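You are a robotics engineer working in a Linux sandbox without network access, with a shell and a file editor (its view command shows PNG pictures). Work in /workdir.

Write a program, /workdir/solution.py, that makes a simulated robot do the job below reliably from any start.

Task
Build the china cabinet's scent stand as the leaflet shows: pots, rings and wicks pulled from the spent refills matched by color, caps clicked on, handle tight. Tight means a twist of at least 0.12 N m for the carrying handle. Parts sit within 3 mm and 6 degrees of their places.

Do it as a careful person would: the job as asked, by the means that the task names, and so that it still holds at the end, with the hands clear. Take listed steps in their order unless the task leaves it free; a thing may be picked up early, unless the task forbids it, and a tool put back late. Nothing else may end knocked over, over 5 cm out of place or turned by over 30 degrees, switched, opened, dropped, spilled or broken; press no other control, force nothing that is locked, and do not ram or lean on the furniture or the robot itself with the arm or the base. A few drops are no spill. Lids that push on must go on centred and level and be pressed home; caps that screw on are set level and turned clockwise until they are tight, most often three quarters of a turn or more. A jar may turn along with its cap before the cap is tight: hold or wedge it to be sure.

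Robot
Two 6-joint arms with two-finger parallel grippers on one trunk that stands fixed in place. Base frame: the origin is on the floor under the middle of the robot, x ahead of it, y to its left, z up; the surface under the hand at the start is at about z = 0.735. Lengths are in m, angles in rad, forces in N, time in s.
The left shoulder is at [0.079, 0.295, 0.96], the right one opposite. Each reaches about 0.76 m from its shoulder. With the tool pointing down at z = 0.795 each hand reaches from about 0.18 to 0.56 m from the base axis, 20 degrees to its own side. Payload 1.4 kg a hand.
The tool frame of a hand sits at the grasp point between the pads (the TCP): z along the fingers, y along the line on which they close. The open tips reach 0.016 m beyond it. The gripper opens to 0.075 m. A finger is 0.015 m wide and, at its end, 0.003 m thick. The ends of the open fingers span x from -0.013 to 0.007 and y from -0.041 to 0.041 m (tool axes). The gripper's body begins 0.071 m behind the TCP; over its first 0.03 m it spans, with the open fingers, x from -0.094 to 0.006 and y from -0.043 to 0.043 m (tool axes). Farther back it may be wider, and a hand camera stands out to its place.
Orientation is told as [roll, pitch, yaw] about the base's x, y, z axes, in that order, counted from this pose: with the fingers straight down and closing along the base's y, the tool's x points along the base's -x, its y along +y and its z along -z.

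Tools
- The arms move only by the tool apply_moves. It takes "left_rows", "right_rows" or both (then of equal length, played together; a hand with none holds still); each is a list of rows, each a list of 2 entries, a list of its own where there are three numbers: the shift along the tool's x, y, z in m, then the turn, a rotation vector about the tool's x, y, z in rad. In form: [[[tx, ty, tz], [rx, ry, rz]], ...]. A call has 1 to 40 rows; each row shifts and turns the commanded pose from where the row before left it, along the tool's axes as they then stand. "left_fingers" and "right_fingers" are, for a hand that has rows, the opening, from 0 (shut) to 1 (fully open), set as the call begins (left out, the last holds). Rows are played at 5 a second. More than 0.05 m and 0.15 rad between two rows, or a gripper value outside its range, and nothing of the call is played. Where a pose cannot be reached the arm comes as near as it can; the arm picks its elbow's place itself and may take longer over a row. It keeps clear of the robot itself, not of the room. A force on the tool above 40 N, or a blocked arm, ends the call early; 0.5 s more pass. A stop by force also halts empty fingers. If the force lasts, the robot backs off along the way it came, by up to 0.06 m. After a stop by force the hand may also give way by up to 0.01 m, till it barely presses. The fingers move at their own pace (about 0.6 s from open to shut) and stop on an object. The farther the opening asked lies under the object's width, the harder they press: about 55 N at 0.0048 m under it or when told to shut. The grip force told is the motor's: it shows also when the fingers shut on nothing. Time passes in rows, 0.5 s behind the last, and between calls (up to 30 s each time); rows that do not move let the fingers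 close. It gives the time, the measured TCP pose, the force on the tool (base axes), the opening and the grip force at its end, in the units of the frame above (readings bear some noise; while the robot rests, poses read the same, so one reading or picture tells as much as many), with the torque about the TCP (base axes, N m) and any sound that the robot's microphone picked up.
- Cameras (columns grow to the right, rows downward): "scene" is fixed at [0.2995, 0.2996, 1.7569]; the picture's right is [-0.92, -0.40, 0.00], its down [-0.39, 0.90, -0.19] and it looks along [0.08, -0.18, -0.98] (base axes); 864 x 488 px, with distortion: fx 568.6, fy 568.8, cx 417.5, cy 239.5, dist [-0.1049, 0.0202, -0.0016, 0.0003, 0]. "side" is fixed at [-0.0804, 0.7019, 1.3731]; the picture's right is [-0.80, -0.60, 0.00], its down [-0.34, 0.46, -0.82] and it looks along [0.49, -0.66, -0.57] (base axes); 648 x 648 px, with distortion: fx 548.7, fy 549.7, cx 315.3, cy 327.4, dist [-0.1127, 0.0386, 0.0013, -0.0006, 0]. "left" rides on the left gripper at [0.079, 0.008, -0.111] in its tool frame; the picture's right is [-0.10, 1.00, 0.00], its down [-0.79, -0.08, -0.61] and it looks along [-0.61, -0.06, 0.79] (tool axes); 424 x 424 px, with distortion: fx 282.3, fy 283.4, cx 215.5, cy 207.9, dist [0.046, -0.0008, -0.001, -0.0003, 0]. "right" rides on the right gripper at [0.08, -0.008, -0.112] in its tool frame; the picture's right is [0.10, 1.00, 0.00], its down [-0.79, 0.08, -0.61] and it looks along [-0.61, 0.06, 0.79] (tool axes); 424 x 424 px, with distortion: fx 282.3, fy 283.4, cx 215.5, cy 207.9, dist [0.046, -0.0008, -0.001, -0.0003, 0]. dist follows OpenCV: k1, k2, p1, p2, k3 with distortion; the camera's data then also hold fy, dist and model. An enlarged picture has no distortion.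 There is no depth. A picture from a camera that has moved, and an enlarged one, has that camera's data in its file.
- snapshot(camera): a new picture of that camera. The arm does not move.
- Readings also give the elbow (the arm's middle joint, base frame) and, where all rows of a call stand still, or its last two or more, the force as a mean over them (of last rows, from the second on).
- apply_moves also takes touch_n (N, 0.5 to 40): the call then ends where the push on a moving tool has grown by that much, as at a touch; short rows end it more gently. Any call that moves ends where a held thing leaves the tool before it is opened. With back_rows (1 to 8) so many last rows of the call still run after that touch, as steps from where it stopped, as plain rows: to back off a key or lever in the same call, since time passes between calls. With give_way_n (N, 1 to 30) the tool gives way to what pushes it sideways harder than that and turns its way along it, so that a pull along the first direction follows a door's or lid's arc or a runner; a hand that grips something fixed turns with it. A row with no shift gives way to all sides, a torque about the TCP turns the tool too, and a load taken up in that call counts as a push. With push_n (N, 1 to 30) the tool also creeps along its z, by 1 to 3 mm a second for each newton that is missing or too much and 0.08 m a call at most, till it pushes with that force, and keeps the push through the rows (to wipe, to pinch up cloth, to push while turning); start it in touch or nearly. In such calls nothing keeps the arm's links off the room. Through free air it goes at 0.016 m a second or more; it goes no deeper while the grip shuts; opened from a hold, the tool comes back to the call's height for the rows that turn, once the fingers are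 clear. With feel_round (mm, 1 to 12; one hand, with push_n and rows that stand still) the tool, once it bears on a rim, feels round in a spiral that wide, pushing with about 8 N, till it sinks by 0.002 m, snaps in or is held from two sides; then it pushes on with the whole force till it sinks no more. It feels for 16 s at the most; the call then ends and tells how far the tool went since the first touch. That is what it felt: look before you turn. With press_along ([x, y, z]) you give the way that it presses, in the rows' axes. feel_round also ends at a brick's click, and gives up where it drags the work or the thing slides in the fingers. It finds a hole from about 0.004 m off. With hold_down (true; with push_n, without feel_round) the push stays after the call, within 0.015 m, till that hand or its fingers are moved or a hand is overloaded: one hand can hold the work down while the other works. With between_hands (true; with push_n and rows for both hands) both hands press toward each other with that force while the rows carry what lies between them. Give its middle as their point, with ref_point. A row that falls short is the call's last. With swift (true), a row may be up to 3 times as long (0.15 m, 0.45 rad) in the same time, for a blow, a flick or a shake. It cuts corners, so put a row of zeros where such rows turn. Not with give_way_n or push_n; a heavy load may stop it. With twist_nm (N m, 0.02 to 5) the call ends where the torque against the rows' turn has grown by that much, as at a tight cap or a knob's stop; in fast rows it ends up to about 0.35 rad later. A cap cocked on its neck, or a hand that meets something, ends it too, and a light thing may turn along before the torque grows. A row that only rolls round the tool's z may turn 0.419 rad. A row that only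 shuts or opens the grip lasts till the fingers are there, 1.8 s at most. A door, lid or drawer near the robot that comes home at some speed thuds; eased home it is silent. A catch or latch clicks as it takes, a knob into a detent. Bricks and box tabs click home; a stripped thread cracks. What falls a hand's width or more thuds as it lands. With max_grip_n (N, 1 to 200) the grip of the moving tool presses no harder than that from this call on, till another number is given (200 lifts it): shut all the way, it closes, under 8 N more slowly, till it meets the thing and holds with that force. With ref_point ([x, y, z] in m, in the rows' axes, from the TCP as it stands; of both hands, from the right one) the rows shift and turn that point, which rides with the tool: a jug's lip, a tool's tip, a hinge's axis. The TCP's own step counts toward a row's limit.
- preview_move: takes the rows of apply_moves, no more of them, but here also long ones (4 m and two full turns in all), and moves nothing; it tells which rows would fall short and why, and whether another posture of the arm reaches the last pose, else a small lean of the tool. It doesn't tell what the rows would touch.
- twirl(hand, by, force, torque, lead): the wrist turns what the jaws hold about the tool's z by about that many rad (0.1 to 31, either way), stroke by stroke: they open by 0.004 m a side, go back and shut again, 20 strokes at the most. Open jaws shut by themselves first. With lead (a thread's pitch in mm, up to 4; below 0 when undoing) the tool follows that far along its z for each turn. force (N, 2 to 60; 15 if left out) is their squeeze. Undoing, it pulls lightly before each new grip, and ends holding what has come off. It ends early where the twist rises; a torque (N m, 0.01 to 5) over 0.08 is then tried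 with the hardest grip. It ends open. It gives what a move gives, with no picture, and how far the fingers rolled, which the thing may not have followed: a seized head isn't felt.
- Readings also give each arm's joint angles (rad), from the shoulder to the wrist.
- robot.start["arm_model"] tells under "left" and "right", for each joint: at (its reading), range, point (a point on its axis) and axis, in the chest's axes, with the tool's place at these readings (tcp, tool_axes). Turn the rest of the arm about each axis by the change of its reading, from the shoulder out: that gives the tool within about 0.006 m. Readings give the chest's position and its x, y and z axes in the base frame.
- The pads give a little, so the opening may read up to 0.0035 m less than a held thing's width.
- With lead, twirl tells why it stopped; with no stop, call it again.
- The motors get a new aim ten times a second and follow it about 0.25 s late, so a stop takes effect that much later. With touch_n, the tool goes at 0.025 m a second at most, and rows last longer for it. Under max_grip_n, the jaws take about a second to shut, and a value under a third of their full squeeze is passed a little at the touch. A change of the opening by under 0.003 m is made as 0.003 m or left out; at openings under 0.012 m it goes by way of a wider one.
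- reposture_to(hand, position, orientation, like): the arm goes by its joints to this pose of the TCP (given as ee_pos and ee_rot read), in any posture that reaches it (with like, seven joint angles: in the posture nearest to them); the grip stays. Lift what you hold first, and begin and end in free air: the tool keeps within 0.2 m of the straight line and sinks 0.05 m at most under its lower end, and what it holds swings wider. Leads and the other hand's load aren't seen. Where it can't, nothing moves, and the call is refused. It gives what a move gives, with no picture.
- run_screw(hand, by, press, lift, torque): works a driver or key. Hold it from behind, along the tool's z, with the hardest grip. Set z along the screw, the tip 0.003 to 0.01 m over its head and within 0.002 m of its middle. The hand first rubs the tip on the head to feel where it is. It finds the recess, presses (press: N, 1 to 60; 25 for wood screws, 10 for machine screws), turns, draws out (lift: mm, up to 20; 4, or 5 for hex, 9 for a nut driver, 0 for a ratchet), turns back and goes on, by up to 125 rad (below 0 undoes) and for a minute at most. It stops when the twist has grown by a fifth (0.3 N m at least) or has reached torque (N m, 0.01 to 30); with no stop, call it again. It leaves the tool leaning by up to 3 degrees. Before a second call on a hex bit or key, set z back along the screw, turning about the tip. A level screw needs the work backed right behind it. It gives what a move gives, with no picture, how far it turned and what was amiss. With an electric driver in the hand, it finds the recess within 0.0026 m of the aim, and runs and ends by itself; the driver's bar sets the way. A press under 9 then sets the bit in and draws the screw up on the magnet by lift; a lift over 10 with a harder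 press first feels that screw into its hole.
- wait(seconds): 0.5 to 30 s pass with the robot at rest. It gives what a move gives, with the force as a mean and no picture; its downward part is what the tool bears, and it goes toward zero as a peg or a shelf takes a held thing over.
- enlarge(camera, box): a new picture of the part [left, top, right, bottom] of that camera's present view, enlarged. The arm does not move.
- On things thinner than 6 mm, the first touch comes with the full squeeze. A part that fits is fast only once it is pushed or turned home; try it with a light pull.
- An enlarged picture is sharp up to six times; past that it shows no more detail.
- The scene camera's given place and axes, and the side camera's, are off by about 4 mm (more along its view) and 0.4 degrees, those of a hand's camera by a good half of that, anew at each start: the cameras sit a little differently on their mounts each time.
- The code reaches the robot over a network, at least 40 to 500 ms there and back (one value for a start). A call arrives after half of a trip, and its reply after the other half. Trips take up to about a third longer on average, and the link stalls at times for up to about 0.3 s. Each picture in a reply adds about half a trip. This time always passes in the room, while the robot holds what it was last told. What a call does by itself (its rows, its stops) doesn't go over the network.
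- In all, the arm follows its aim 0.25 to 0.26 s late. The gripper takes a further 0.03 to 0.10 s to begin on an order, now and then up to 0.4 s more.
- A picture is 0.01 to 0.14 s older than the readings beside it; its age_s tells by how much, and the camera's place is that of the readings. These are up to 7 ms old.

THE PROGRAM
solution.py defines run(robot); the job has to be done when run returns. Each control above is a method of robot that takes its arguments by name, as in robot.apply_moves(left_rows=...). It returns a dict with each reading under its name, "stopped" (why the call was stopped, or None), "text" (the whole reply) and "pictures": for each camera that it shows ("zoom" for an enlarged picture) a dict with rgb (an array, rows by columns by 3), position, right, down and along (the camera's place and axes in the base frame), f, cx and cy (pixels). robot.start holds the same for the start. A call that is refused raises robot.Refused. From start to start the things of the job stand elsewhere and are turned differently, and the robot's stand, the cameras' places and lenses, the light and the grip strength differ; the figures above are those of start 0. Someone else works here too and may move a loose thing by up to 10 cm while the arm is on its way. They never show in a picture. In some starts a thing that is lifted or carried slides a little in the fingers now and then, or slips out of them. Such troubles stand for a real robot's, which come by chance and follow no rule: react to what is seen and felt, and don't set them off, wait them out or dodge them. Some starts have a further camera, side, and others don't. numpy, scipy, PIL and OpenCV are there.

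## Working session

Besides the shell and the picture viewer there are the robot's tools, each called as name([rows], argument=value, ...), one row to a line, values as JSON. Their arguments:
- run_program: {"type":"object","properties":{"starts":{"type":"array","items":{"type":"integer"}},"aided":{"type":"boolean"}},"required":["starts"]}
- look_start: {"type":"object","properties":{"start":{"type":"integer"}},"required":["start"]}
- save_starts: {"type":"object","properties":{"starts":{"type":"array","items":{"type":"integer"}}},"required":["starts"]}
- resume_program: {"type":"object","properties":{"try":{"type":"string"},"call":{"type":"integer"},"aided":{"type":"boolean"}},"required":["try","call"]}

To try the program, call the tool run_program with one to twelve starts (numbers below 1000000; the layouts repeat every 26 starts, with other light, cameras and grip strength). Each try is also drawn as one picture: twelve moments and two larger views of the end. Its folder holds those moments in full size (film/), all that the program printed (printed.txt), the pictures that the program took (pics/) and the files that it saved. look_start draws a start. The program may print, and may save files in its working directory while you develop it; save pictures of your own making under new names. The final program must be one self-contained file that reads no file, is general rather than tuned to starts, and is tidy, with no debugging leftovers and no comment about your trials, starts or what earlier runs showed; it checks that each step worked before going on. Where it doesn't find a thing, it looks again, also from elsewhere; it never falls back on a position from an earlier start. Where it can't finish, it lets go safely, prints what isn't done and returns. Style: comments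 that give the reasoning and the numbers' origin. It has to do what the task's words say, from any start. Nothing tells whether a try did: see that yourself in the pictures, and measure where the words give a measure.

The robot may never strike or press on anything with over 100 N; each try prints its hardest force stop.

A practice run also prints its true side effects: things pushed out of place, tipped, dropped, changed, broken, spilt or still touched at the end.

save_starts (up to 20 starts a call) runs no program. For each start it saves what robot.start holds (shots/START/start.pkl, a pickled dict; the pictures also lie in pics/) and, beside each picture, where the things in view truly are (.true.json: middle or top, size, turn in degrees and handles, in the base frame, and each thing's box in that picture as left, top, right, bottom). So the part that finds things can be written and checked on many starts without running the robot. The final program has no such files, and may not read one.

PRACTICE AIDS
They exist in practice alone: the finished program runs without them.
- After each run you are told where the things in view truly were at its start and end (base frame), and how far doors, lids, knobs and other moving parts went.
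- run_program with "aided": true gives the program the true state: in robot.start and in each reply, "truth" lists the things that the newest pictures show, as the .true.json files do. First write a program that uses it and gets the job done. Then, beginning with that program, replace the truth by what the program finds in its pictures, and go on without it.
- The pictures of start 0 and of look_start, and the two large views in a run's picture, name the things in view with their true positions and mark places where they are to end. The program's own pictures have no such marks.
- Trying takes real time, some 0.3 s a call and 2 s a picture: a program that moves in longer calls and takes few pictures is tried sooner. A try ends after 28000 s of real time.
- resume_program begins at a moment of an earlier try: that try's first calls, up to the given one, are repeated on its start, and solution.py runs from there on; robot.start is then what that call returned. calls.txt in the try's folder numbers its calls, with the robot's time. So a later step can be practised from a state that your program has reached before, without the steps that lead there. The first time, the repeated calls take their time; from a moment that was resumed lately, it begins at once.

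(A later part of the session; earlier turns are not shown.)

```bash
cd /workdir; cat src/c_room.py src/d_arm.py
```

```text
# ------------------------------------------------------------------ clearances
# The room is a cloud of surface points; a hand is a few convex pieces.

BEVELS = unit([d for d in np.ndindex(3, 3, 3) if d != (1, 1, 1)] - np.ones(3))


class Convex:
    """The hull of corners given in mm, as a set of bounding planes."""

    def __init__(self, corners):
        self.corners = np.array(corners, float) * MM
        facets = np.unique(ConvexHull(self.corners).equations[:, :3].round(3), axis=0)
        self.normals = np.vstack([unit(facets), BEVELS])
        self.extent = (self.corners @ self.normals.T).max(0)
        # Points on its skin, about 1 cm apart, for when it is the obstacle.
        grid = np.stack(np.meshgrid(*[np.linspace(a, b, int((b - a) / 0.01) + 2) for a, b in
                                      zip(self.corners.min(0), self.corners.max(0))]), -1).reshape(-1, 3)
        self.skin = np.vstack([self.corners, grid[np.abs(self.distance(grid) + 0.002) < 0.005]])

    def distance(self, points):
        """Never more than the true distance; negative inside."""
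        return (points @ self.normals.T - self.extent).max(-1)

    def hides(self, eye, points, margin):
        """Which lines from the eye to the points pass through it."""
        slope, room = (points - eye) @ self.normals.T + 1e-12, self.extent + margin - self.normals @ eye
        cut = room / slope
        return np.where(slope < 0, cut, 0).max(1) < np.minimum(np.where(slope > 0, cut, 1).min(1), 1)


def block(xs, ys, zs):
    return [(x, y, z) for x in xs for y in ys for z in zs]


def drum(x, radius, zs):
    return [(x + radius * e[0], radius * e[1], z) for e in spokes(8) for z in zs]


# Tool frame, mm, from the gripper's given sizes and from pictures of it. A finger's y counts outward from its pad.
FINGER = [Convex(block((-6, 6.5), (0, 3.5), [16]) + block((-26, 6.5), (0, 8), [-12])),
          Convex(block((-26, 6.5), (0, 8), [-12]) + block((-50, 6.5), (0, 20), [-42])),
          Convex(block((-50, 6.5), (0, 20), [-42]) + block((-88, 6.5), (0, 27), (-58, -71)))]
HOUSING = [Convex(block((-94, 6.5), (-46, 46), (-68, -88))),
           Convex(drum(-44, 33, (-88, -198)) + block([-90], (-20, 20), (-88, -112))),
           Convex(block((-15, 80), (-12, 12), (-119, -132))),
           Convex(block((73, 101), (-20, 20), (-105, -136)))]
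FINGER_CORNERS = np.unique(np.vstack([c.corners for c in FINGER]), axis=0)
HOUSING_CORNERS = np.vstack([c.corners for c in HOUSING])
LINK_RADIUS = 0.042
DECK = Convex(block((-150, 165), (-435, 435), (700, 828)))  # the robot's own, triangulated in two cameras


def whole_hand(finger, housing, opening):
    finger = finger + [0, opening / 2, 0]
    return np.vstack([finger, finger * [1, -1, 1], housing])


def finger_gaps(points, opening):
    """Distances from points in the tool frame to the fingers."""
    folded = np.c_[points[:, 0], np.abs(points[:, 1]) - opening / 2, points[:, 2]]
    return np.concatenate([c.distance(folded) for c in FINGER])


def link_points(base, q):
    """Points along the upper arm, the forearm, the wrist and the wrist's motor."""
    _, points, axes = forward(base, q)
    knots = np.vstack([points[1:5], points[4] - 0.065 * axes[4]])
    return np.vstack([np.linspace(a, b, n) for a, b, n in zip(knots, knots[1:], (8, 8, 3, 3))])


class Thing:
    """A part; its frame has its origin at the foot and z along its axis."""

    def __init__(self, solid, pose, colour=None):
        self.solid, self.pose, self.colour = solid, pose, colour
        self.home, self.away = None, False  # where a refill has to stand again, and whether it was taken from there
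        self.perched = False  # on the stand, but not home
        self.contents = []  # the wick and the cap of a pot that has left its ring

    def __str__(self):
        return f"{self.colour or ''} {self.solid.name}".strip()

    @property
    def middle(self):
        return self.pose(UP * self.solid.height / 2)

    @property
    def upright(self):
        return self.pose.z[2] > 0.9

    def looks(self, any_way):
        """What to look for, as (solid, upright). Caps roll about; the rest stands unless it has fallen."""
        may_lie = any_way or self.solid is CAP or self.away or self.pose and not self.upright
        return [(self.solid, True)] * (self.solid is not WICK) + [(self.solid, False)] * bool(may_lie)

    def found_at(self, pose):
        """A spin about its own axis can't be seen; as long as the thing stands, it is taken to last."""
        if self.pose and self.upright and pose.z[2] > 0.9:
            pose = Pose(pose.p, swing(self.pose.z, pose.z) @ self.pose.R)
        self.pose = pose
        if self.upright and not self.away:
            self.home = Pose(pose.p, swing(pose.z, UP) @ pose.R)


class Room:
    """What is known of the table and of how far the work has got."""

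    def __init__(self):
        self.stand = self.mat = self.leaflet = None
        self.loose, self.built = [], []  # things on the table, and on the stand
        self.turns, self.tight = 0.0, False  # of the handle
        self.shunned = []  # poses of the tool that have led to a setback
        self.refuted = []  # things as they were thought to be, where a close look has not found them so
        # Things whose place is not known; at first, all that the leaflet lists.
        self.missing = [Thing(solid, None, colour) for solid in (POT, REFILL) for colour in HUES]
        self.missing += [Thing(solid, None) for solid in (CAP, CAP, CAP, CAP, HANDLE)]

    @property
    def things(self):
        return self.loose + self.built

    def placed(self, solid, colour=None):
        return next((t for t in self.built if t.solid is solid and t.colour == colour), None)

    def move_stand(self, pose):
        for thing in self.built:
            thing.pose = pose @ self.stand.inv() @ thing.pose
        self.stand = pose

    def unseat(self, pot):
        """A pot that has left its ring is sought as one piece with what was in it."""
        pot.contents += [t for t in self.built if t.colour == pot.colour and t is not pot]
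        pot.solid = CAPPED if any(t.solid is CAP for t in pot.contents) else POT
        self.built = [t for t in self.built if t.colour != pot.colour]
        self.missing.append(pot)
        for thing in self.loose:
            thing.perched = False

    def reseat(self, pot):
        """Back in its ring it counts as its parts again. A wick with no cap over it may have fallen out meanwhile."""
        for part in pot.contents:
            part.pose, part.perched = pot.pose + UP * (part.pose.p - pot.pose.p), pot.solid is POT
            (self.loose if part.perched else self.built).append(part)
        pot.solid, pot.contents = POT, []

    def doubt(self, solid, pose):
        """What is taken off the score of a match that has been refuted. Rival readings of
        one object, such as a cap standing or lying, score within about 0.05 of each other."""
        return 0.06 * sum(t.solid is solid and norm(t.middle - pose(UP * solid.height / 2)) < 0.02
                          and angle_between(t.pose.z, pose.z) < 30 * DEG for t in self.refuted)

    def ring(self, colour):
        return self.stand @ Pose(np.r_[RING_CORNERS[colour], 0] * RING_OUT)

    def ground(self, points, margin=0.0):
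        """Height of the table, the mat or the rings under the points."""
        def over(pose, half):
            return (np.abs(pose.inv()(points)[..., :2]) < half + margin).all(-1)

        return np.where(over(self.stand, PLATE_HALF), PLATE_Z + RING_TOP,
                        np.where(over(self.mat, MAT_HALF), MAT_Z, TABLE_Z))

    def resting(self, solid, pose):
        """Where a lying part comes to rest, tipped over the edge of the plate or the mat as far as its weight sinks."""
        weight, across = pose(solid.skin.mean(0)), unit(cross(UP, pose.z))
        poses = [pose.moved(np.r_[ZERO, tilt * across], weight) for tilt in span(18 * DEG, 1.5 * DEG)]
        rises = [(np.minimum(self.ground(skin), PLATE_Z) - skin[:, 2]).max() for skin in (p(solid.skin) for p in poses)]
        return poses[np.argmin(rises)] + UP * min(rises)


class Space:
    """What one arm has to keep clear of."""

    FAR = 0.03  # gaps are not told apart beyond this

    def __init__(self, room, arm, without=(), other=True):
        self.room, self.arm = room, arm
        cloud = [t.pose(t.solid.skin) for t in room.things if t not in without]
        cloud += [room.stand(STUD.skin)] + ([room.leaflet(LEAFLET_SKIN)] if room.leaflet else [])
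        self.cloud = np.vstack(cloud + ([arm.other.skin()] if other else []))

    def gap(self, q, tool, opening, load=None, grazing=1):
        """The least distance from the arm, and from a load (solid, pose in the tool), to anything.
        The fingers' height over the ground counts `grazing` times."""
        local = tool.inv()(self.cloud)
        near = local[(np.abs(local - [0, 0, -0.09]) < [0.135, opening / 2 + 0.075, 0.135]).all(1)]
        corners = tool(whole_hand(FINGER_CORNERS, HOUSING_CORNERS, opening))
        links = link_points(self.arm.base, q)
        own, links = np.vstack([links[:8], self.arm.base - np.outer((0.04, 0.08, 0.12), UP)]), links[5:]
        high = self.cloud[self.cloud[:, 2] > links[:, 2].min() - LINK_RADIUS - self.FAR]
        gaps = [finger_gaps(near, opening)] + [c.distance(near) for c in HOUSING]
        heights = corners[:, 2] - self.room.ground(corners, 0.005)
        heights[:2 * len(FINGER_CORNERS)] *= grazing
        gaps += [heights, DECK.distance(corners), cdist(corners, own) - LINK_RADIUS,
                 cdist(links, high) - LINK_RADIUS, links[:, 2] - PLATE_Z - LINK_RADIUS]
        if load:
            solid, held = load
            skin = (tool @ held)(solid.skin[::3])
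            gaps += [solid.distance(held.inv()(local)), skin[:, 2] - self.room.ground(skin, 0.005), DECK.distance(skin)]
        return min(g.min(initial=self.FAR) for g in gaps)

    def blindness(self, tool, point):
        """The cost of something in the hand camera's line of sight to a point; none from 15 mm beside it."""
        eye = (tool @ self.arm.camera).p
        ahead, cloud = unit(point - eye), self.cloud - eye
        between = cloud[(cloud @ ahead > 0) & (cloud @ ahead < norm(point - eye) - 0.015)]
        return 4 * ramp(norm(cross(between, ahead)).min(initial=self.FAR), 0.015, 0.003)

    def route(self, start, goal, opening, load):
        """A clear way between two postures, as joint angles close together: the straight one,
        else one that swings up or in at either end. None if there is none."""
        def gap(q):
            return self.gap(q, self.arm.true_at(q), opening, load)

        ends = [min(gap(q) - MM, 0.02) for q in (start, goal)]
        chance = np.random.default_rng(0)
        for draw in range(150):  # ever wider detours, up to 0.45 rad of the shoulder
            size = min(0.12 * draw, 0.45)
            detour = size * (np.array([0, -0.9, 0.3, 0.2, 0, 0])
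                             + chance.normal(size=(2, 6)) * min(draw / 12, 1) * [0.5, 0.5, 0.8, 0.8, 0.4, 0.4])
            knots = np.clip([start, start + detour[0], goal + detour[1], goal], Q_LOW, Q_HIGH)
            knots[0] = start
            for _ in range(2):  # cut the corners, as the arm will
                inner = np.stack([0.8 * knots[:-1] + 0.2 * knots[1:], 0.2 * knots[:-1] + 0.8 * knots[1:]], 1)
                knots = np.vstack([start, inner.reshape(-1, 6), goal])
            travelled = np.r_[0, np.cumsum(np.abs(np.diff(knots, axis=0)) @ JOINT_SWEEP + 1e-9)]
            at = np.linspace(0, travelled[-1], int(travelled[-1] / 0.02) + 2)
            way = np.stack([np.interp(at, travelled, column) for column in knots.T], 1)
            # The gap asked for grows from what the ends have to 2 cm; at need 1 cm will do.
            wanted = np.minimum(ends[0] + 0.12 * at, ends[1] + 0.12 * at[::-1]).clip(max=0.02 if draw < 80 else 0.01)
            if all(gap(way[i]) >= wanted[i] for i in chance.permutation(len(way))):
                return way
        return None
# ------------------------------------------------------------------- the arms

FULL_OPENING = 0.075
# What the readings miss, as 16 numbers: six joint offsets, the sag of four joints (rad per
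# N m of their load), a shift of the whole arm, and a turn of the camera on its mount. Their
# spreads add up to the 2 to 6 degrees that the hand is told to be off; each picture narrows them.
ERROR_MEAN = np.r_[np.zeros(6), 0.0005, 0.003, 0.002, 0.0005, np.zeros(6)]
ERROR_SPREAD = np.r_[np.array([1, 1, 1.2, 2.5, 2.5, 3]) * DEG, 0.0007, 0.0012, 0.002, 0.0015,
                     [8 * MM] * 3, [0.25 * DEG] * 3]
UNEXPLAINED = spreads(0.7 * MM, 0.15 * DEG)  # what that model leaves over
LINK_WEIGHTS = np.array([15, 10, 5, 4, 7.0])  # N; rough ones do, the sag figures take up their scale
STIFFNESS = np.array([80, 80, 80, 10, 10, 10.0])  # N m per rad: a joint's torque over its lag behind the command


class Trouble(Exception):
    """A step did not go as planned."""


def ask(robot, control, **arguments):
    try:
        return getattr(robot, control)(**arguments)
    except robot.Refused as refusal:
        raise Trouble(f"{control} was refused: {refusal}") from refusal


def picture(robot, camera, box=None, pose=None):
    """A new view of a camera, enlarged to the box if there is one."""
    if box is None:
        return View(ask(robot, "snapshot", camera=camera)["pictures"][camera], pose)
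    return View(ask(robot, "enlarge", camera=camera, box=box)["pictures"]["zoom"], pose)


class Arm:
    """One arm: its readings, where it truly is, and its moves. Poses are true ones unless
    they are called `read` or `aim` (the commanded pose)."""

    def __init__(self, robot, name):
        self.robot, self.name, self.other = robot, name, None
        self.side = 1 if name == "left" else -1
        self.base = np.array(robot.start["arm_model"][name]["point"][0]) * [1, 1, 0] + robot.start["chest position"]
        # Out to its own side: clear of the other arm and of the scene camera's view.
        self.rest = np.array([1.0 * self.side, -0.25, 2.1, 1.2, 0, 0])
        self.errors, self.covariance = ERROR_MEAN.copy(), np.diag(ERROR_SPREAD ** 2)
        self.local = np.zeros(6)  # what the last picture showed beyond those errors
        self.thing = self.held = self.errand = None  # what it holds, that thing's pose in the tool, and what for
        self.setbacks = 0  # since it took that thing
        self.heard = ""  # sounds during its own moves
        self.grey = None  # the mat as its camera shows it
        self.take(robot.start)
        self.aim = self.read
        self.wide = View(robot.start["pictures"][name])
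        self.mount = self.read.inv() @ self.wide.pose

    def take(self, reply):
        name, sign = self.name, -self.side
        self.read = Pose(reply[name + "_ee_pos"],
                         Rotation.from_euler("xyz", reply[name + "_ee_rot"]).as_matrix() @ FINGERS_DOWN)
        j = reply[name + "_joint angles"]  # seven are told, of which the third never moves
        self.q = np.array([sign * j[0], j[1], j[3], j[4], sign * (j[5] - np.pi / 2), sign * j[6]])
        self.width = reply[name + "_width"]

    def call(self, control, **arguments):
        reply = ask(self.robot, control, **arguments)
        self.take(reply)
        self.other.take(reply)
        self.heard += " ".join(line for line in reply["text"].splitlines() if line.startswith("heard"))
        return reply

    # ---- where the hand truly is

    def loads(self, q):
        """The torque of the arm's weight on each joint."""
        tool, points, axes = forward(self.base, q)
        centres = np.vstack([(points[1:4] + points[2:5]) / 2, points[4], points[4] + 0.07 * tool.z])
        beyond = np.triu(np.ones((4, 5))) * LINK_WEIGHTS
        moments = beyond @ centres - beyond.sum(1)[:, None] * points[1:5]
        return (cross(moments, -UP) * axes[1:5]).sum(1)

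    def joint_errors(self, q):
        return self.errors[:6] + np.r_[0, self.errors[6:10] * self.loads(q), 0]

    def true_at(self, q):
        return forward(self.base + self.errors[10:13], q + self.joint_errors(q))[0]

    @property
    def modelled(self):
        return self.read.moved(self.true_at(self.q).since(forward(self.base, self.q)[0]), self.read.p)

    @property
    def pose(self):
        pose = self.modelled
        return pose.moved(self.local, pose.p)

    @property
    def camera(self):
        """The camera in the tool frame."""
        return Pose(R=turn(self.errors[13:])) @ self.mount

    @property
    def load(self):
        return self.thing and (self.thing.solid, self.held)

    @property
    def parked(self):
        return np.abs(self.q - self.rest)[:3].max() < 0.15

    @property
    def lost(self):
        return self.thing is not None and self.width < 0.002

    def joints_for(self, target, reserve=0.0):
        """Joint readings at which the hand truly is at the target, or None."""
        q = inverse(self.base + self.errors[10:13], target)
        if q[2] < FOREARM_BEND + 1.01 * LEAST_BEND or (q < Q_LOW - 0.2).any() or (q > Q_HIGH + 0.2).any():
            return None
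        q = q - self.joint_errors(q)
        return q if (q >= Q_LOW + reserve).all() and (q <= Q_HIGH - reserve).all() else None

    def skin(self):
        """Points on the arm and its load."""
        tool = self.pose
        hand = whole_hand(*(np.vstack([c.skin for c in part]) for part in (FINGER, HOUSING)), self.width)
        links = (link_points(self.base, self.q)[:, None] + LINK_RADIUS * BEVELS).reshape(-1, 3)
        return np.vstack([tool(hand), links] + ([(tool @ self.held)(self.thing.solid.skin)] if self.thing else []))

    def look(self, points=None):
        """A picture of the hand's camera, enlarged round the points if there are any."""
        pose = self.pose @ self.camera
        box = None if points is None else self.wide.placed(pose).box_round(points)
        return picture(self.robot, self.name, box, pose)

    def hides(self, view, points, margin=MM):
        """Which points this hand hides in a view."""
        to_tool = self.pose.inv()
        eye, points = to_tool(view.pose.p), to_tool(points)
        hidden = [c.hides(eye, points, margin) for c in HOUSING[:2]]
        for side in (-1, 1):
            mirror, pad = np.array([1, side, 1]), np.array([0, self.width / 2, 0])
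            hidden += [c.hides(eye * mirror - pad, points * mirror - pad, margin) for c in FINGER]
        return np.any(hidden, 0)

    def find_fingers(self, views):
        """Corrects the camera's place on the hand. In the mean of several pictures the room
        blurs away and the open fingers stay sharp."""
        mean = self.wide.placed(self.mount)
        mean.smooth = np.mean([v.smooth for v in views], 0)
        fit = Fit(mean, finger_edges, Pose(), spreads(6 * MM, 0.23 * DEG), (12, 8, 5, 3, 2))
        if fit.share > 0.6:
            self.mount = self.mount + -fit.twist[:3]

    def locate(self, view, model, pose, shown=None, start=None):
        """Finds the hand from a picture of a model whose pose is known, learns from that,
        and returns the view with its camera put right (None if the model wasn't seen)."""
        tool, joints = self.modelled, jacobian(self.base, self.q)
        J = np.hstack([joints, joints[:, 1:5] * self.loads(self.q), np.eye(6)[:, :3], np.vstack([0 * EYE, tool.R])])
        view = view.placed(tool @ self.camera)
        prior = J @ self.covariance @ J.T + UNEXPLAINED
        attempt = partial(Fit, view, model, pose, prior, pivot=tool.p, shown=shown, start=start and start(view, tool.p))
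        fit = attempt((6, 4, 3, 2))
        if fit.share < 0.55 or start:
            fit = max(fit, attempt((12, 8, 5, 3, 2, 2)), key=lambda fit: fit.share)
        if fit.hits < 30 or fit.share < 0.35:
            return None
        # The model seeming to move one way is the hand having moved the other way. A Kalman step learns from it.
        true = pose @ fit.pose.inv() @ tool
        gain = self.covariance @ J.T @ np.linalg.inv(prior)
        self.errors = self.errors + gain @ true.since(tool)
        self.covariance = self.covariance - gain @ (prior - fit.covariance) @ gain.T
        camera = true @ tool.inv() @ view.pose
        self.local = (camera @ self.camera.inv()).since(self.modelled)
        return view.placed(camera)

    # ---- moves

    def play(self, aims, opening=None, **options):
        """Plays commanded poses as rows, as far as the joints go."""
        aims = [forward(self.base, np.clip(inverse(self.base, aim), Q_LOW - 0.05, Q_HIGH + 0.05))[0] for aim in aims]
        if opening is not None:
            options[self.name + "_fingers"] = float(np.clip(opening / FULL_OPENING, 0, 1))
        for first in range(0, len(aims), 40):
            poses = [self.aim] + aims[first:first + 40]
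            steps = [a.inv() @ b for a, b in zip(poses, poses[1:])]
            rows = [[step.p.tolist(), turn_of(step.R).tolist()] for step in steps]
            reply = self.call("apply_moves", **{self.name + "_rows": rows}, **options)
            self.aim = poses[-1]
            if reply["stopped"] or "out of reach" in reply["text"]:
                note('stop', self, reply["text"], rows, poses)
                self.aim = self.read
                raise Trouble(f"the {self.name} arm stopped: {reply['stopped'] or 'out of reach'}")
            for arm in (self, self.other):
                if arm.lost:
                    raise Trouble(f"the {arm.thing} has slipped from the {arm.name} hand")

    def line(self, aim, step=0.02):
        """Commanded poses from the present one straight to `aim`, eased at both ends."""
        twist = aim.since(self.aim)
        n = int(np.ceil(max(norm(twist[:3]) / step, norm(twist[3:]) / min(8 * step, 0.09), 1e-6)))
        shares = (1 - np.cos(np.pi * np.arange(1, n + 1) / n)) / 2
        return [self.aim.moved(twist * s, self.aim.p) for s in shares]

    def follow(self, way, pace=1.0):
        """Runs along joint angles at up to 0.2 m/s and 0.65 rad/s."""
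        poses = [forward(self.base, q)[0] for q in way]
        steps = np.array([b.since(a) for a, b in zip(poses, poses[1:])])
        rows = np.r_[0, np.cumsum(np.maximum(norm(steps[:, :3]) / 0.04, norm(steps[:, 3:]) / 0.13) / pace + 1e-9)]
        n = int(rows[-1]) + 4
        speeds = np.minimum(np.minimum(np.arange(n) + 1, n - np.arange(n)), 4.0)
        at = np.cumsum(speeds) / speeds.sum() * rows[-1]
        way = np.stack([np.interp(at, rows, column) for column in np.transpose(way)], 1)
        # The command stands a little off the readings; that offset fades along the way.
        offset = self.aim.since(poses[0])
        aims = [forward(self.base, q)[0] for q in way]
        self.play([aim.moved(offset * (1 - (i + 1) / n), aim.p) for i, aim in enumerate(aims)])
        self.local = np.zeros(6)

    def go(self, target, step=0.02):
        """Moves the command by as much as the hand is away from the target."""
        self.play(self.line(self.aim.moved(target.since(self.pose), self.aim.p), step))

    def shift(self, vector, step=0.02):
        self.play(self.line(self.aim + vector, step))

    def settle(self, target, within=0.6 * MM, point=ZERO, tries=6):
        """In free air: nudges the command until a point of the tool is at its target.
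        Friction leaves about 1 mm after each move, so this may take a few."""
        for _ in range(tries):
            now = self.pose
            miss, twist = target(point) - now(point), target.since(now)[3:]
            if norm(miss * [1, 1, 0.4]) < within and norm(twist) < 0.8 * DEG:
                break
            self.play(self.line(self.aim.moved(np.r_[0.75 * miss, 0.7 * twist], self.aim(point)), 0.004))

    def grip(self, opening):
        self.play([self.aim], opening)

    def straining(self, rest, force, point):
        """The command under which the soft joints, kept at `rest`, push a point of the tool
        with just this force. Merely aiming deeper would also push sideways and twist."""
        torques = jacobian(self.base, self.q).T @ np.r_[force, cross(self.read.R @ point, force)]
        strained = forward(self.base, self.q + torques / STIFFNESS)[0]
        return rest.moved(strained.since(forward(self.base, self.q)[0]), rest.p)
```

```bash
cd /workdir; cat src/f_plan.py; cat dev/e37.py dev/mkres.py dev/b.sh dev/full.py dev/q58.py
```

```text
# ------------------------------------------------------------------- planning

# Where along its axis a part is taken, how wide it is there, and how much wider the fingers open.
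GRIPS = {POT: (0.033, 0.043, 0.018), REFILL: (0.083, 0.007, 0.020), WICK: (0.078, 0.007, 0.020),
         BOTTLE: (0.064, 0.019, 0.018), CAP: (0.021, 0.0315, 0.018), HANDLE: (0.114, 0.0286, 0.020),
         CAPPED: (0.033, 0.043, 0.018)}
# The same lower down: a fallen refill may rest on its top, and a fallen handle's knob may lie between the pots.
LOW_GRIPS = {REFILL: (0.024, 0.0414, 0.018), BOTTLE: (0.024, 0.0414, 0.018), HANDLE: (0.028, 0.011, 0.020)}
# How far over its seat a part meets the ring, mouth, neck or stud, and from where it is lined up.
# Lower down, the handle's foot would be seen against the stud's disc, which looks just like it.
ENTRY = {POT: (RING_TOP, 0.03), WICK: (0.052, 0.065), REFILL: (0, 0.08), BOTTLE: (0, 0.03), CAP: (0.009, 0.045),
         HANDLE: (0.008, 0.055), CAPPED: (RING_TOP, 0.03)}
STAND_OFF = 0.055  # the hand looks from this far before it goes in, and leaves as far
LIFT = 0.04
RAKE_OPENING = 0.013  # the fingers make a groove that a cap stays in
SPINS = np.arange(0, 360, 12) * DEG
LEANS = np.array([0, 10, 20, 27, 33, 39, 45, 52, -12, -25, -40]) * DEG  # beyond 52 the camera meets the table
# Costs: 1 is a gap of 6 mm, or a joint at the end of its range. An extra move of a thing counts as MOVE.
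MOVE, NOTHING = 1.5, (np.inf, None)

# One move of a thing: an arm takes it with `grip` (the tool in the thing's frame) and carries
# it until the tool is at `rest`, or to its seat if that is None. `cost` covers all from there on.
Way = namedtuple("Way", "cost arm grip rest")
Jaws = namedtuple("Jaws", "least most opening")


def grip_figures(solid, upright=True):
    return (GRIPS if upright or solid not in (REFILL, BOTTLE) else LOW_GRIPS)[solid]


def grip_pose(solid, lean, upright=True):
    """A lean about the closing line keeps the pads flat on the part. On a lying part the hand
    stays far enough back for the fingertips to clear the ground."""
    grip = Pose(UP * grip_figures(solid, upright)[0], hand_down(0, lean))
    return grip if upright else grip.back(max(0.023 - solid.radius, 0))


def jaws_for(solid, grip):
    """The least and the most that the jaws can have between them, and their opening for that.
    Across its corners a cap is 15 mm longer than it is wide, and the handle's knob 4 mm."""
    _, least, more = (LOW_GRIPS if solid in LOW_GRIPS and grip.p[2] < 0.7 * solid.height else GRIPS)[solid]
    most = least + min(0.03 * abs(grip.R[2, 1]), 0.015 if solid is CAP else 0.004)
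    return Jaws(least, most, most + more)


def cheapest(options, surcharge, least=0.0):
    """The best of (cost, item) pairs, once a surcharge is added that is slow to work out.
    The search ends when no surcharge above `least` could do better."""
    best = NOTHING
    for cost, item in sorted(options, key=lambda option: option[0]):
        if cost + least >= best[0]:
            break
        more, result = surcharge(item)
        if cost + more < best[0]:
            best = cost + more, result
    return best


def narrowness(gap):
    """The cost of a gap. After a close look the hand is right to 2 mm, so less is ruled out."""
    return np.inf if gap < 2 * MM else 2 * (max(0.013 - gap, 0) / 0.01) ** 2


def best_tool(space, options, stations, sight=None, gripping=True):
    """The best of (cost, tool pose) pairs. stations(tool) lists the (tool, opening, load)
    that the hand passes through for it; all have to be within reach and clear.
    sight(tool) gives the pose from which the hand looks first, and the point that it has to see."""
    reachable = []
    for cost, tool in options:
        slant = abs(tool.R[2, 1]) * gripping  # fingers that close on a slant roll a lying thing away
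        if slant < 0.3 and tool.z[2] < -0.3 and space.arm.joints_for(tool, 0.02) is not None:
            postures = [space.arm.joints_for(station[0], 0.02) for station in stations(tool)]
            if all(q is not None for q in postures):
                # A pose within 35 mm or 20 degrees of one that has failed is tried only for want of a better.
                cost += 2 * sum(norm(tool.since(p) * [1, 1, 1, 0.1, 0.1, 0.1]) < 0.035 for p in space.room.shunned)
                reachable.append((cost + 6 * slant ** 2 + max(map(awkwardness, postures)), (tool, postures)))

    def surcharge(item):
        gap = Space.FAR
        for q, station in zip(item[1], stations(item[0])):
            gap = min(gap, space.gap(q, *station, grazing=4))
            if narrowness(gap) == np.inf:
                break
        return narrowness(gap) + (space.blindness(*sight(item[0])) if sight and gap > 0 else 0), item[0]

    return cheapest(reachable, surcharge, 0.1)


def plan_pick(space, options, opening):
    """The best pose for a grasp, with its way in and the lift."""
    return best_tool(space, options, lambda tool: [(tool.back(d), opening, None) for d in (0, 0.02, STAND_OFF)]
                     + [(tool + UP * LIFT, opening, None)], lambda tool: (tool.back(STAND_OFF), tool.p))


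def plan_place(space, options, solid, held, hover=0.03):
    """The best pose for letting go, with the way down and the opened hand's way out."""
    width = jaws_for(solid, held.inv()).most
    return best_tool(space, options, lambda tool: [(tool.back(d), width + 0.013, None) for d in (0, 0.02, STAND_OFF)]
                     + [(tool + UP * hover, width, (solid, held))],
                     lambda tool: (tool + UP * hover, tool(held.p) + UP * hover))


def round_axis(pose, grip, spins=SPINS):
    """A grip on a turned part, from every side."""
    return [(0, pose.spun(spin) @ grip) for spin in spins]


class Planner:
    """Works out, backward from its seat, the moves that bring a thing there: it may have
    to be stood up first, and before that to be laid where and how a hand can stand it up."""

    def __init__(self, room, arms, thing, under=()):
        self.room, self.thing, self.solid, self.under = room, thing, thing.solid, under
        self.spaces = {arm: Space(room, arm, [thing], other=False) for arm in arms}

    def spots(self, arm):
        """Places on the mat that are clear of everything, each with its cost for an arm."""
        others = np.vstack([t.pose(t.solid.skin[::4]) for t in self.room.things if t is not self.thing])
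        spots = self.room.mat(lattice(span(0.12, 0.03), span(0.36, 0.03), [0]))
        spots = spots[self.room.ground(spots, 0.03) == MAT_Z]
        clear, far = cdist(spots[:, :2], others[:, :2]).min(1), norm((spots - arm.base)[:, :2])
        costs = 10 * np.maximum(0.08 - clear, 0) + 3 * np.abs(far - 0.42)
        return [(costs[i], tuple(spots[i])) for i in np.flatnonzero((clear > 0.04) & (far < 0.62))]

    def take(self, pose, ways):
        """The best of the ways for the thing at a pose, with the tool's pose for the grasp."""
        spins = SPINS
        if pose.z[2] < 0.9:  # on a lying thing the fingers have to close about level
            spins = np.arctan2(pose.R[2, 1], pose.R[2, 0]) + np.array([-12, 0, 12, 168, 180, 192]) * DEG

        def surcharge(way):
            opening = jaws_for(self.solid, way.grip).opening
            cost, tool = plan_pick(self.spaces[way.arm], round_axis(pose, way.grip, spins), opening)
            return cost, (way, tool)

        return cheapest([(way.cost, way) for way in ways], surcharge, 0.2)

    def seating(self, seat, grips):
        """The ways to put the thing on its seat, one for each arm and grip that can."""
        ways = []
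        for arm in self.spaces:
            space = Space(self.room, arm, [self.thing, *self.under], other=False)
            for cost, grip in grips:
                more, _ = plan_place(space, round_axis(seat, grip), self.solid, grip.inv(), ENTRY[self.solid][1])
                ways.append(Way(cost + more, arm, grip, None))
        return [way for way in ways if way.cost < np.inf]

    def standing(self, later):
        """Ways to stand the thing where one of the later ways can take it. A lying thing is
        taken with the hand leaning one way, and set down with the hand leaning the other."""
        onward = cache(lambda spot: self.take(Pose(spot), later)[0])
        least, ways = min((way.cost for way in later), default=np.inf), []
        for arm, space in self.spaces.items():
            for lean in (10, 27, 42, 52) if self.thing.upright else (46, 52, -40):
                grip = grip_pose(self.solid, lean * DEG, self.thing.upright)

                def surcharge(spot):
                    cost, tool = plan_place(space, round_axis(Pose(spot), grip), self.solid, grip.inv())
                    return cost + (onward(spot) if tool else 0), tool

                cost, rest = cheapest(self.spots(arm), surcharge, least + 1)
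                ways.append(Way(MOVE + cost, arm, grip, rest))
        return [way for way in ways if way.cost < np.inf]

    def laying(self, later):
        """The best way to lay a lying thing where a later way can take it or, failing that, just
        nearer. A cap and the handle's knob are so nearly balls that the jaws hold them askew; that
        lets the arm take them from its own side, at full stretch, or from beside an obstacle."""
        solid, height = self.solid, grip_figures(self.solid, False)[0]
        yaw = np.arctan2(*self.thing.pose.z[[1, 0]])
        holds = [(height, askew) for askew in YAWS if abs(np.sin(askew)) < {CAP: 2, HANDLE: 0.9}.get(solid, 0.1)]
        if solid is HANDLE:
            holds += product(LOW_GRIPS[HANDLE][0] + np.array([0.007, -0.006]), (0, np.pi))
        least = min((way.cost for way in later), default=0)
        onward = cache(lambda spot, i: min(self.take(lying(solid, spot, YAWS[i], height), later)[0] - least, 5))
        grasps, clearing = [], max(0.0215 - solid.radius, 0)  # the tips reach 16 mm beyond the grasp point
        for (arm, space), (at, askew) in product(self.spaces.items(), holds):
            point = self.thing.pose(UP * at)
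            to_thing = lying(solid, point - UP * solid.radius, yaw, at).inv()
            tools = [(100 * more, Pose(point, hand_down(yaw + askew, lean * DEG)).back(clearing + more))
                     for lean in (10, 17, 24, 32, 38, 43, 47, 50) for more in (0, 0.004)]
            cost, tool = plan_pick(space, tools, jaws_for(solid, to_thing @ tools[0][1]).opening)
            # The hold is surest square on, and near the weight.
            grasps.append((cost + 2 * min(abs(np.sin(askew)), 0.6) + 30 * (height - at), (arm, tool, to_thing)))

        def surcharge(grasp):
            arm, tool, to_thing = grasp
            grip = to_thing @ tool

            def there(place):
                spot, i = place
                rest = lying(solid, spot, YAWS[i], height) @ grip
                cost = plan_place(self.spaces[arm], [(0, rest)], solid, grip.inv())[0]
                if cost < np.inf:  # it may come to lie a little askew
                    cost += np.mean([onward(spot, k % len(YAWS)) for k in (i - 1, i, i + 1)])
                return cost, rest

            places = [(cost, (spot, i)) for cost, spot in self.spots(arm) for i in range(len(YAWS))]
            cost, rest = cheapest(places, there, 1.5)
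            return MOVE + least + cost, (Way(cost, arm, grip, rest), tool)

        return cheapest(grasps, surcharge, MOVE + least + 2.5)

    def raking(self):
        """For a lying thing that is too far to grip: an arm, the pose in which its fingers lie
        over the thing with their tips behind it, and the stroke that draws it nearer. Rolled
        to the side, the hand can lie flatter and so reaches up to 5 cm farther."""
        middle, skin, plans = self.thing.middle, self.thing.pose(self.solid.skin), []
        for arm, space in self.spaces.items():
            out, options = unit(flat(middle - arm.base)), []
            behind = min(((skin - middle) @ out).max(), 0.022)
            for lean, roll, more in product(range(42, 73, 5), (0, 45, -45, 90, -90), (0.006, 0, -0.005)):
                axes = hand_down(np.arctan2(out[1], out[0]), lean * DEG)
                tool = Pose(middle + (behind + more) * out + UP * 0.04, axes).spun(roll * DEG).back(0.016)
                for _ in range(6):  # down until it touches
                    tool = tool + UP * -finger_gaps(tool.inv()(skin), RAKE_OPENING).min()
                options.append((lean / 20 - 200 * more, tool))
            stroke = -0.04 * out
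            path = ZERO, stroke, UP * 0.025, stroke + UP * 0.025
            cost, tool = best_tool(space, options, lambda tool: [(tool + p, RAKE_OPENING, None) for p in path],
                                   gripping=False)
            plans.append((cost, tool and (arm, tool, stroke)))
        return min(plans, key=lambda plan: plan[0])[1]

    def first_move(self, seat, leans):
        """The way and the grasp to begin with; None if there is none. `leans` lists (cost, lean) for the seat."""
        def seating(upright):
            return self.seating(seat, [(cost, grip_pose(self.solid, lean, upright)) for cost, lean in leans])

        # A refill can only be pulled apart when it is held by its wick, so a fallen one is stood up first.
        ways = seating(self.thing.upright) if self.thing.upright or self.solid is not REFILL else []
        best, least = self.take(self.thing.pose, ways), min((way.cost for way in ways), default=0)
        if best[0] > least + MOVE + 1 and self.solid is not WICK:
            ways = self.standing(seating(True))
            best = min(best, self.take(self.thing.pose, ways), key=lambda option: option[0])
            if best[0] > min((way.cost for way in ways), default=0) + MOVE + 2 and not self.thing.upright:
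                best = min(best, self.laying(ways), key=lambda option: option[0])
        return best[1]
import os,glob
def scenario(tag,n):
    for i in range(999):
        try: os.mkdir(f'/workdir/tmp/{tag}_{i}');return i%n
        except FileExistsError: pass
def restored(robot):
    class U2(pickle.Unpickler):
        def persistent_load(s,k): return SOLIDS.get(k)
        def find_class(s,m,n):
            if n in globals() and not m.startswith(('numpy','builtins','copyreg','collections','scipy')): return globals()[n]
            return super().find_class(m,n)
    C=pickle.load(open('/workdir/tmp/resumes.pkl','rb'))
    key=min(C,key=lambda k:abs(C[k][0]-robot.start['t']));print('SCEN from',key,C[key][0],robot.start['t'])
    eyes,=U2(io.BytesIO(C[key][1])).load()
    job=Job.__new__(Job);job.arms=eyes.arms;job.room=eyes.room;job.eyes=eyes;job.robot=robot;JOB[:]=[job]
    eyes.robot=robot;job.room.refuted=[];job.stale=True;job.trying=job.seat=None
    for a in job.arms: a.robot=robot
    for t in job.room.things+job.room.missing: t.contents=[]
    job.arms[0].call('wait',seconds=.5)
    return job
def topple(job,theta,dy):
    job.advance()
    while not job.busy(): job.advance()
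    arm=job.busy()[0];d=heading(np.pi+theta*DEG);foot=arm.pose(arm.held.p)
    print('SCEN topple',theta,dy,'foot',foot)
    arm.go(arm.pose.moved(np.r_[0,dy,MAT_Z+.006-foot[2],cross(UP,d)*19*DEG],foot),.008)
    thing=arm.thing;arm.thing=None
    arm.play(arm.line(arm.aim+UP*.0,.01)+arm.line(arm.aim+UP*.04,.01),.075)
    arm.thing=thing
    try: arm.grip(0)
    except Trouble: pass
    print('SCEN lies',tr(job.robot,'handle',cam='scene'))
    job.recover()
    h=[t for t in job.room.loose if t.solid is HANDLE]
    print('SCEN seen',h and (h[0].middle,h[0].pose.z))
def main(robot):
    global Job
    job=restored(robot);S=eval(open('/workdir/tmp/scen.txt').read())
    topple(job,*S[scenario(S[0],len(S)-1)+1])
    pick=Job.pick
    def pick2(j,arm,thing,tool,errand):
        pick(j,arm,thing,tool,errand)
        if arm.thing: print('SCEN lifted',thing,'at',round(arm.held.inv().p[2],3),'believed tilt',round(np.arccos((arm.pose@arm.held).z[2])/DEG),tr(robot,'handle',cam=arm.name))
    Job.pick=pick2
    real=Job;LIMIT[:]=[500,3000]
    class Job:
        clasp=real.clasp
        def __new__(c,r): return job
    run_job(robot)
# the last survey before the handle step of each logged run
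exec(open('/workdir/dev/lg.py').read())
C={}
for d in sorted(d for p in sys.argv[1:] for d in glob.glob('/workdir/runs/'+p+'*')):
    for l in pickle.load(open(d+'/log.pkl','rb')):
        if l['tag']=='top' and len(state(l)[0].room.built)==12:
            t=[float(x.split()[1]) for x in open(d+'/calls.txt') if x.split()[0]==str(l['n'])][0]
            C[os.path.basename(d),l['n']]=(t,l['state']);print(os.path.basename(d),l['n'],t);break
pickle.dump(C,open('/workdir/tmp/resumes.pkl','wb'))
#!/bin/bash
# experiment build: library + helpers + given experiment files
cd /workdir; cat src/[a-g]_*.py dev/xb.py $(for f in "$@"; do echo dev/$f; done) > solution.py; python3 -m py_compile solution.py
def main(robot): run_job(robot)
exec(open('/workdir/dev/lg.py').read())
l=[l for l in load('054_start292','top')][-1]
eyes,=state(l);r=eyes.room
for arm in eyes.arms:
  print(arm.name,np.round(arm.errors[:6]/DEG,1))
  for lean,height in ((-.3,.25),(-.3,.2),(-.3,.17),(-.15,.25),(-.15,.2),(0,.25),(0,.2)):
    o=[]
    for y in (.05,.3):
        target=r.mat([0,arm.side*y,0]);out=np.arctan2(*(target-arm.base)[[1,0]])
        R=turn(heading(out+np.pi/2)*-lean)@hand_down(out)
        ok=[round(m,2) for m in np.arange(0,.4,.02) if arm.joints_for(Pose(target-heading(out)*(.05+m)+UP*height,R),.03) is not None]
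        o.append((round(norm(flat(target-arm.base)),2),ok[:1]+ok[-1:]))
    print('  ',lean,height,str(o).replace('np.float64',''))
print(r.mat.p,MAT_HALF)
```

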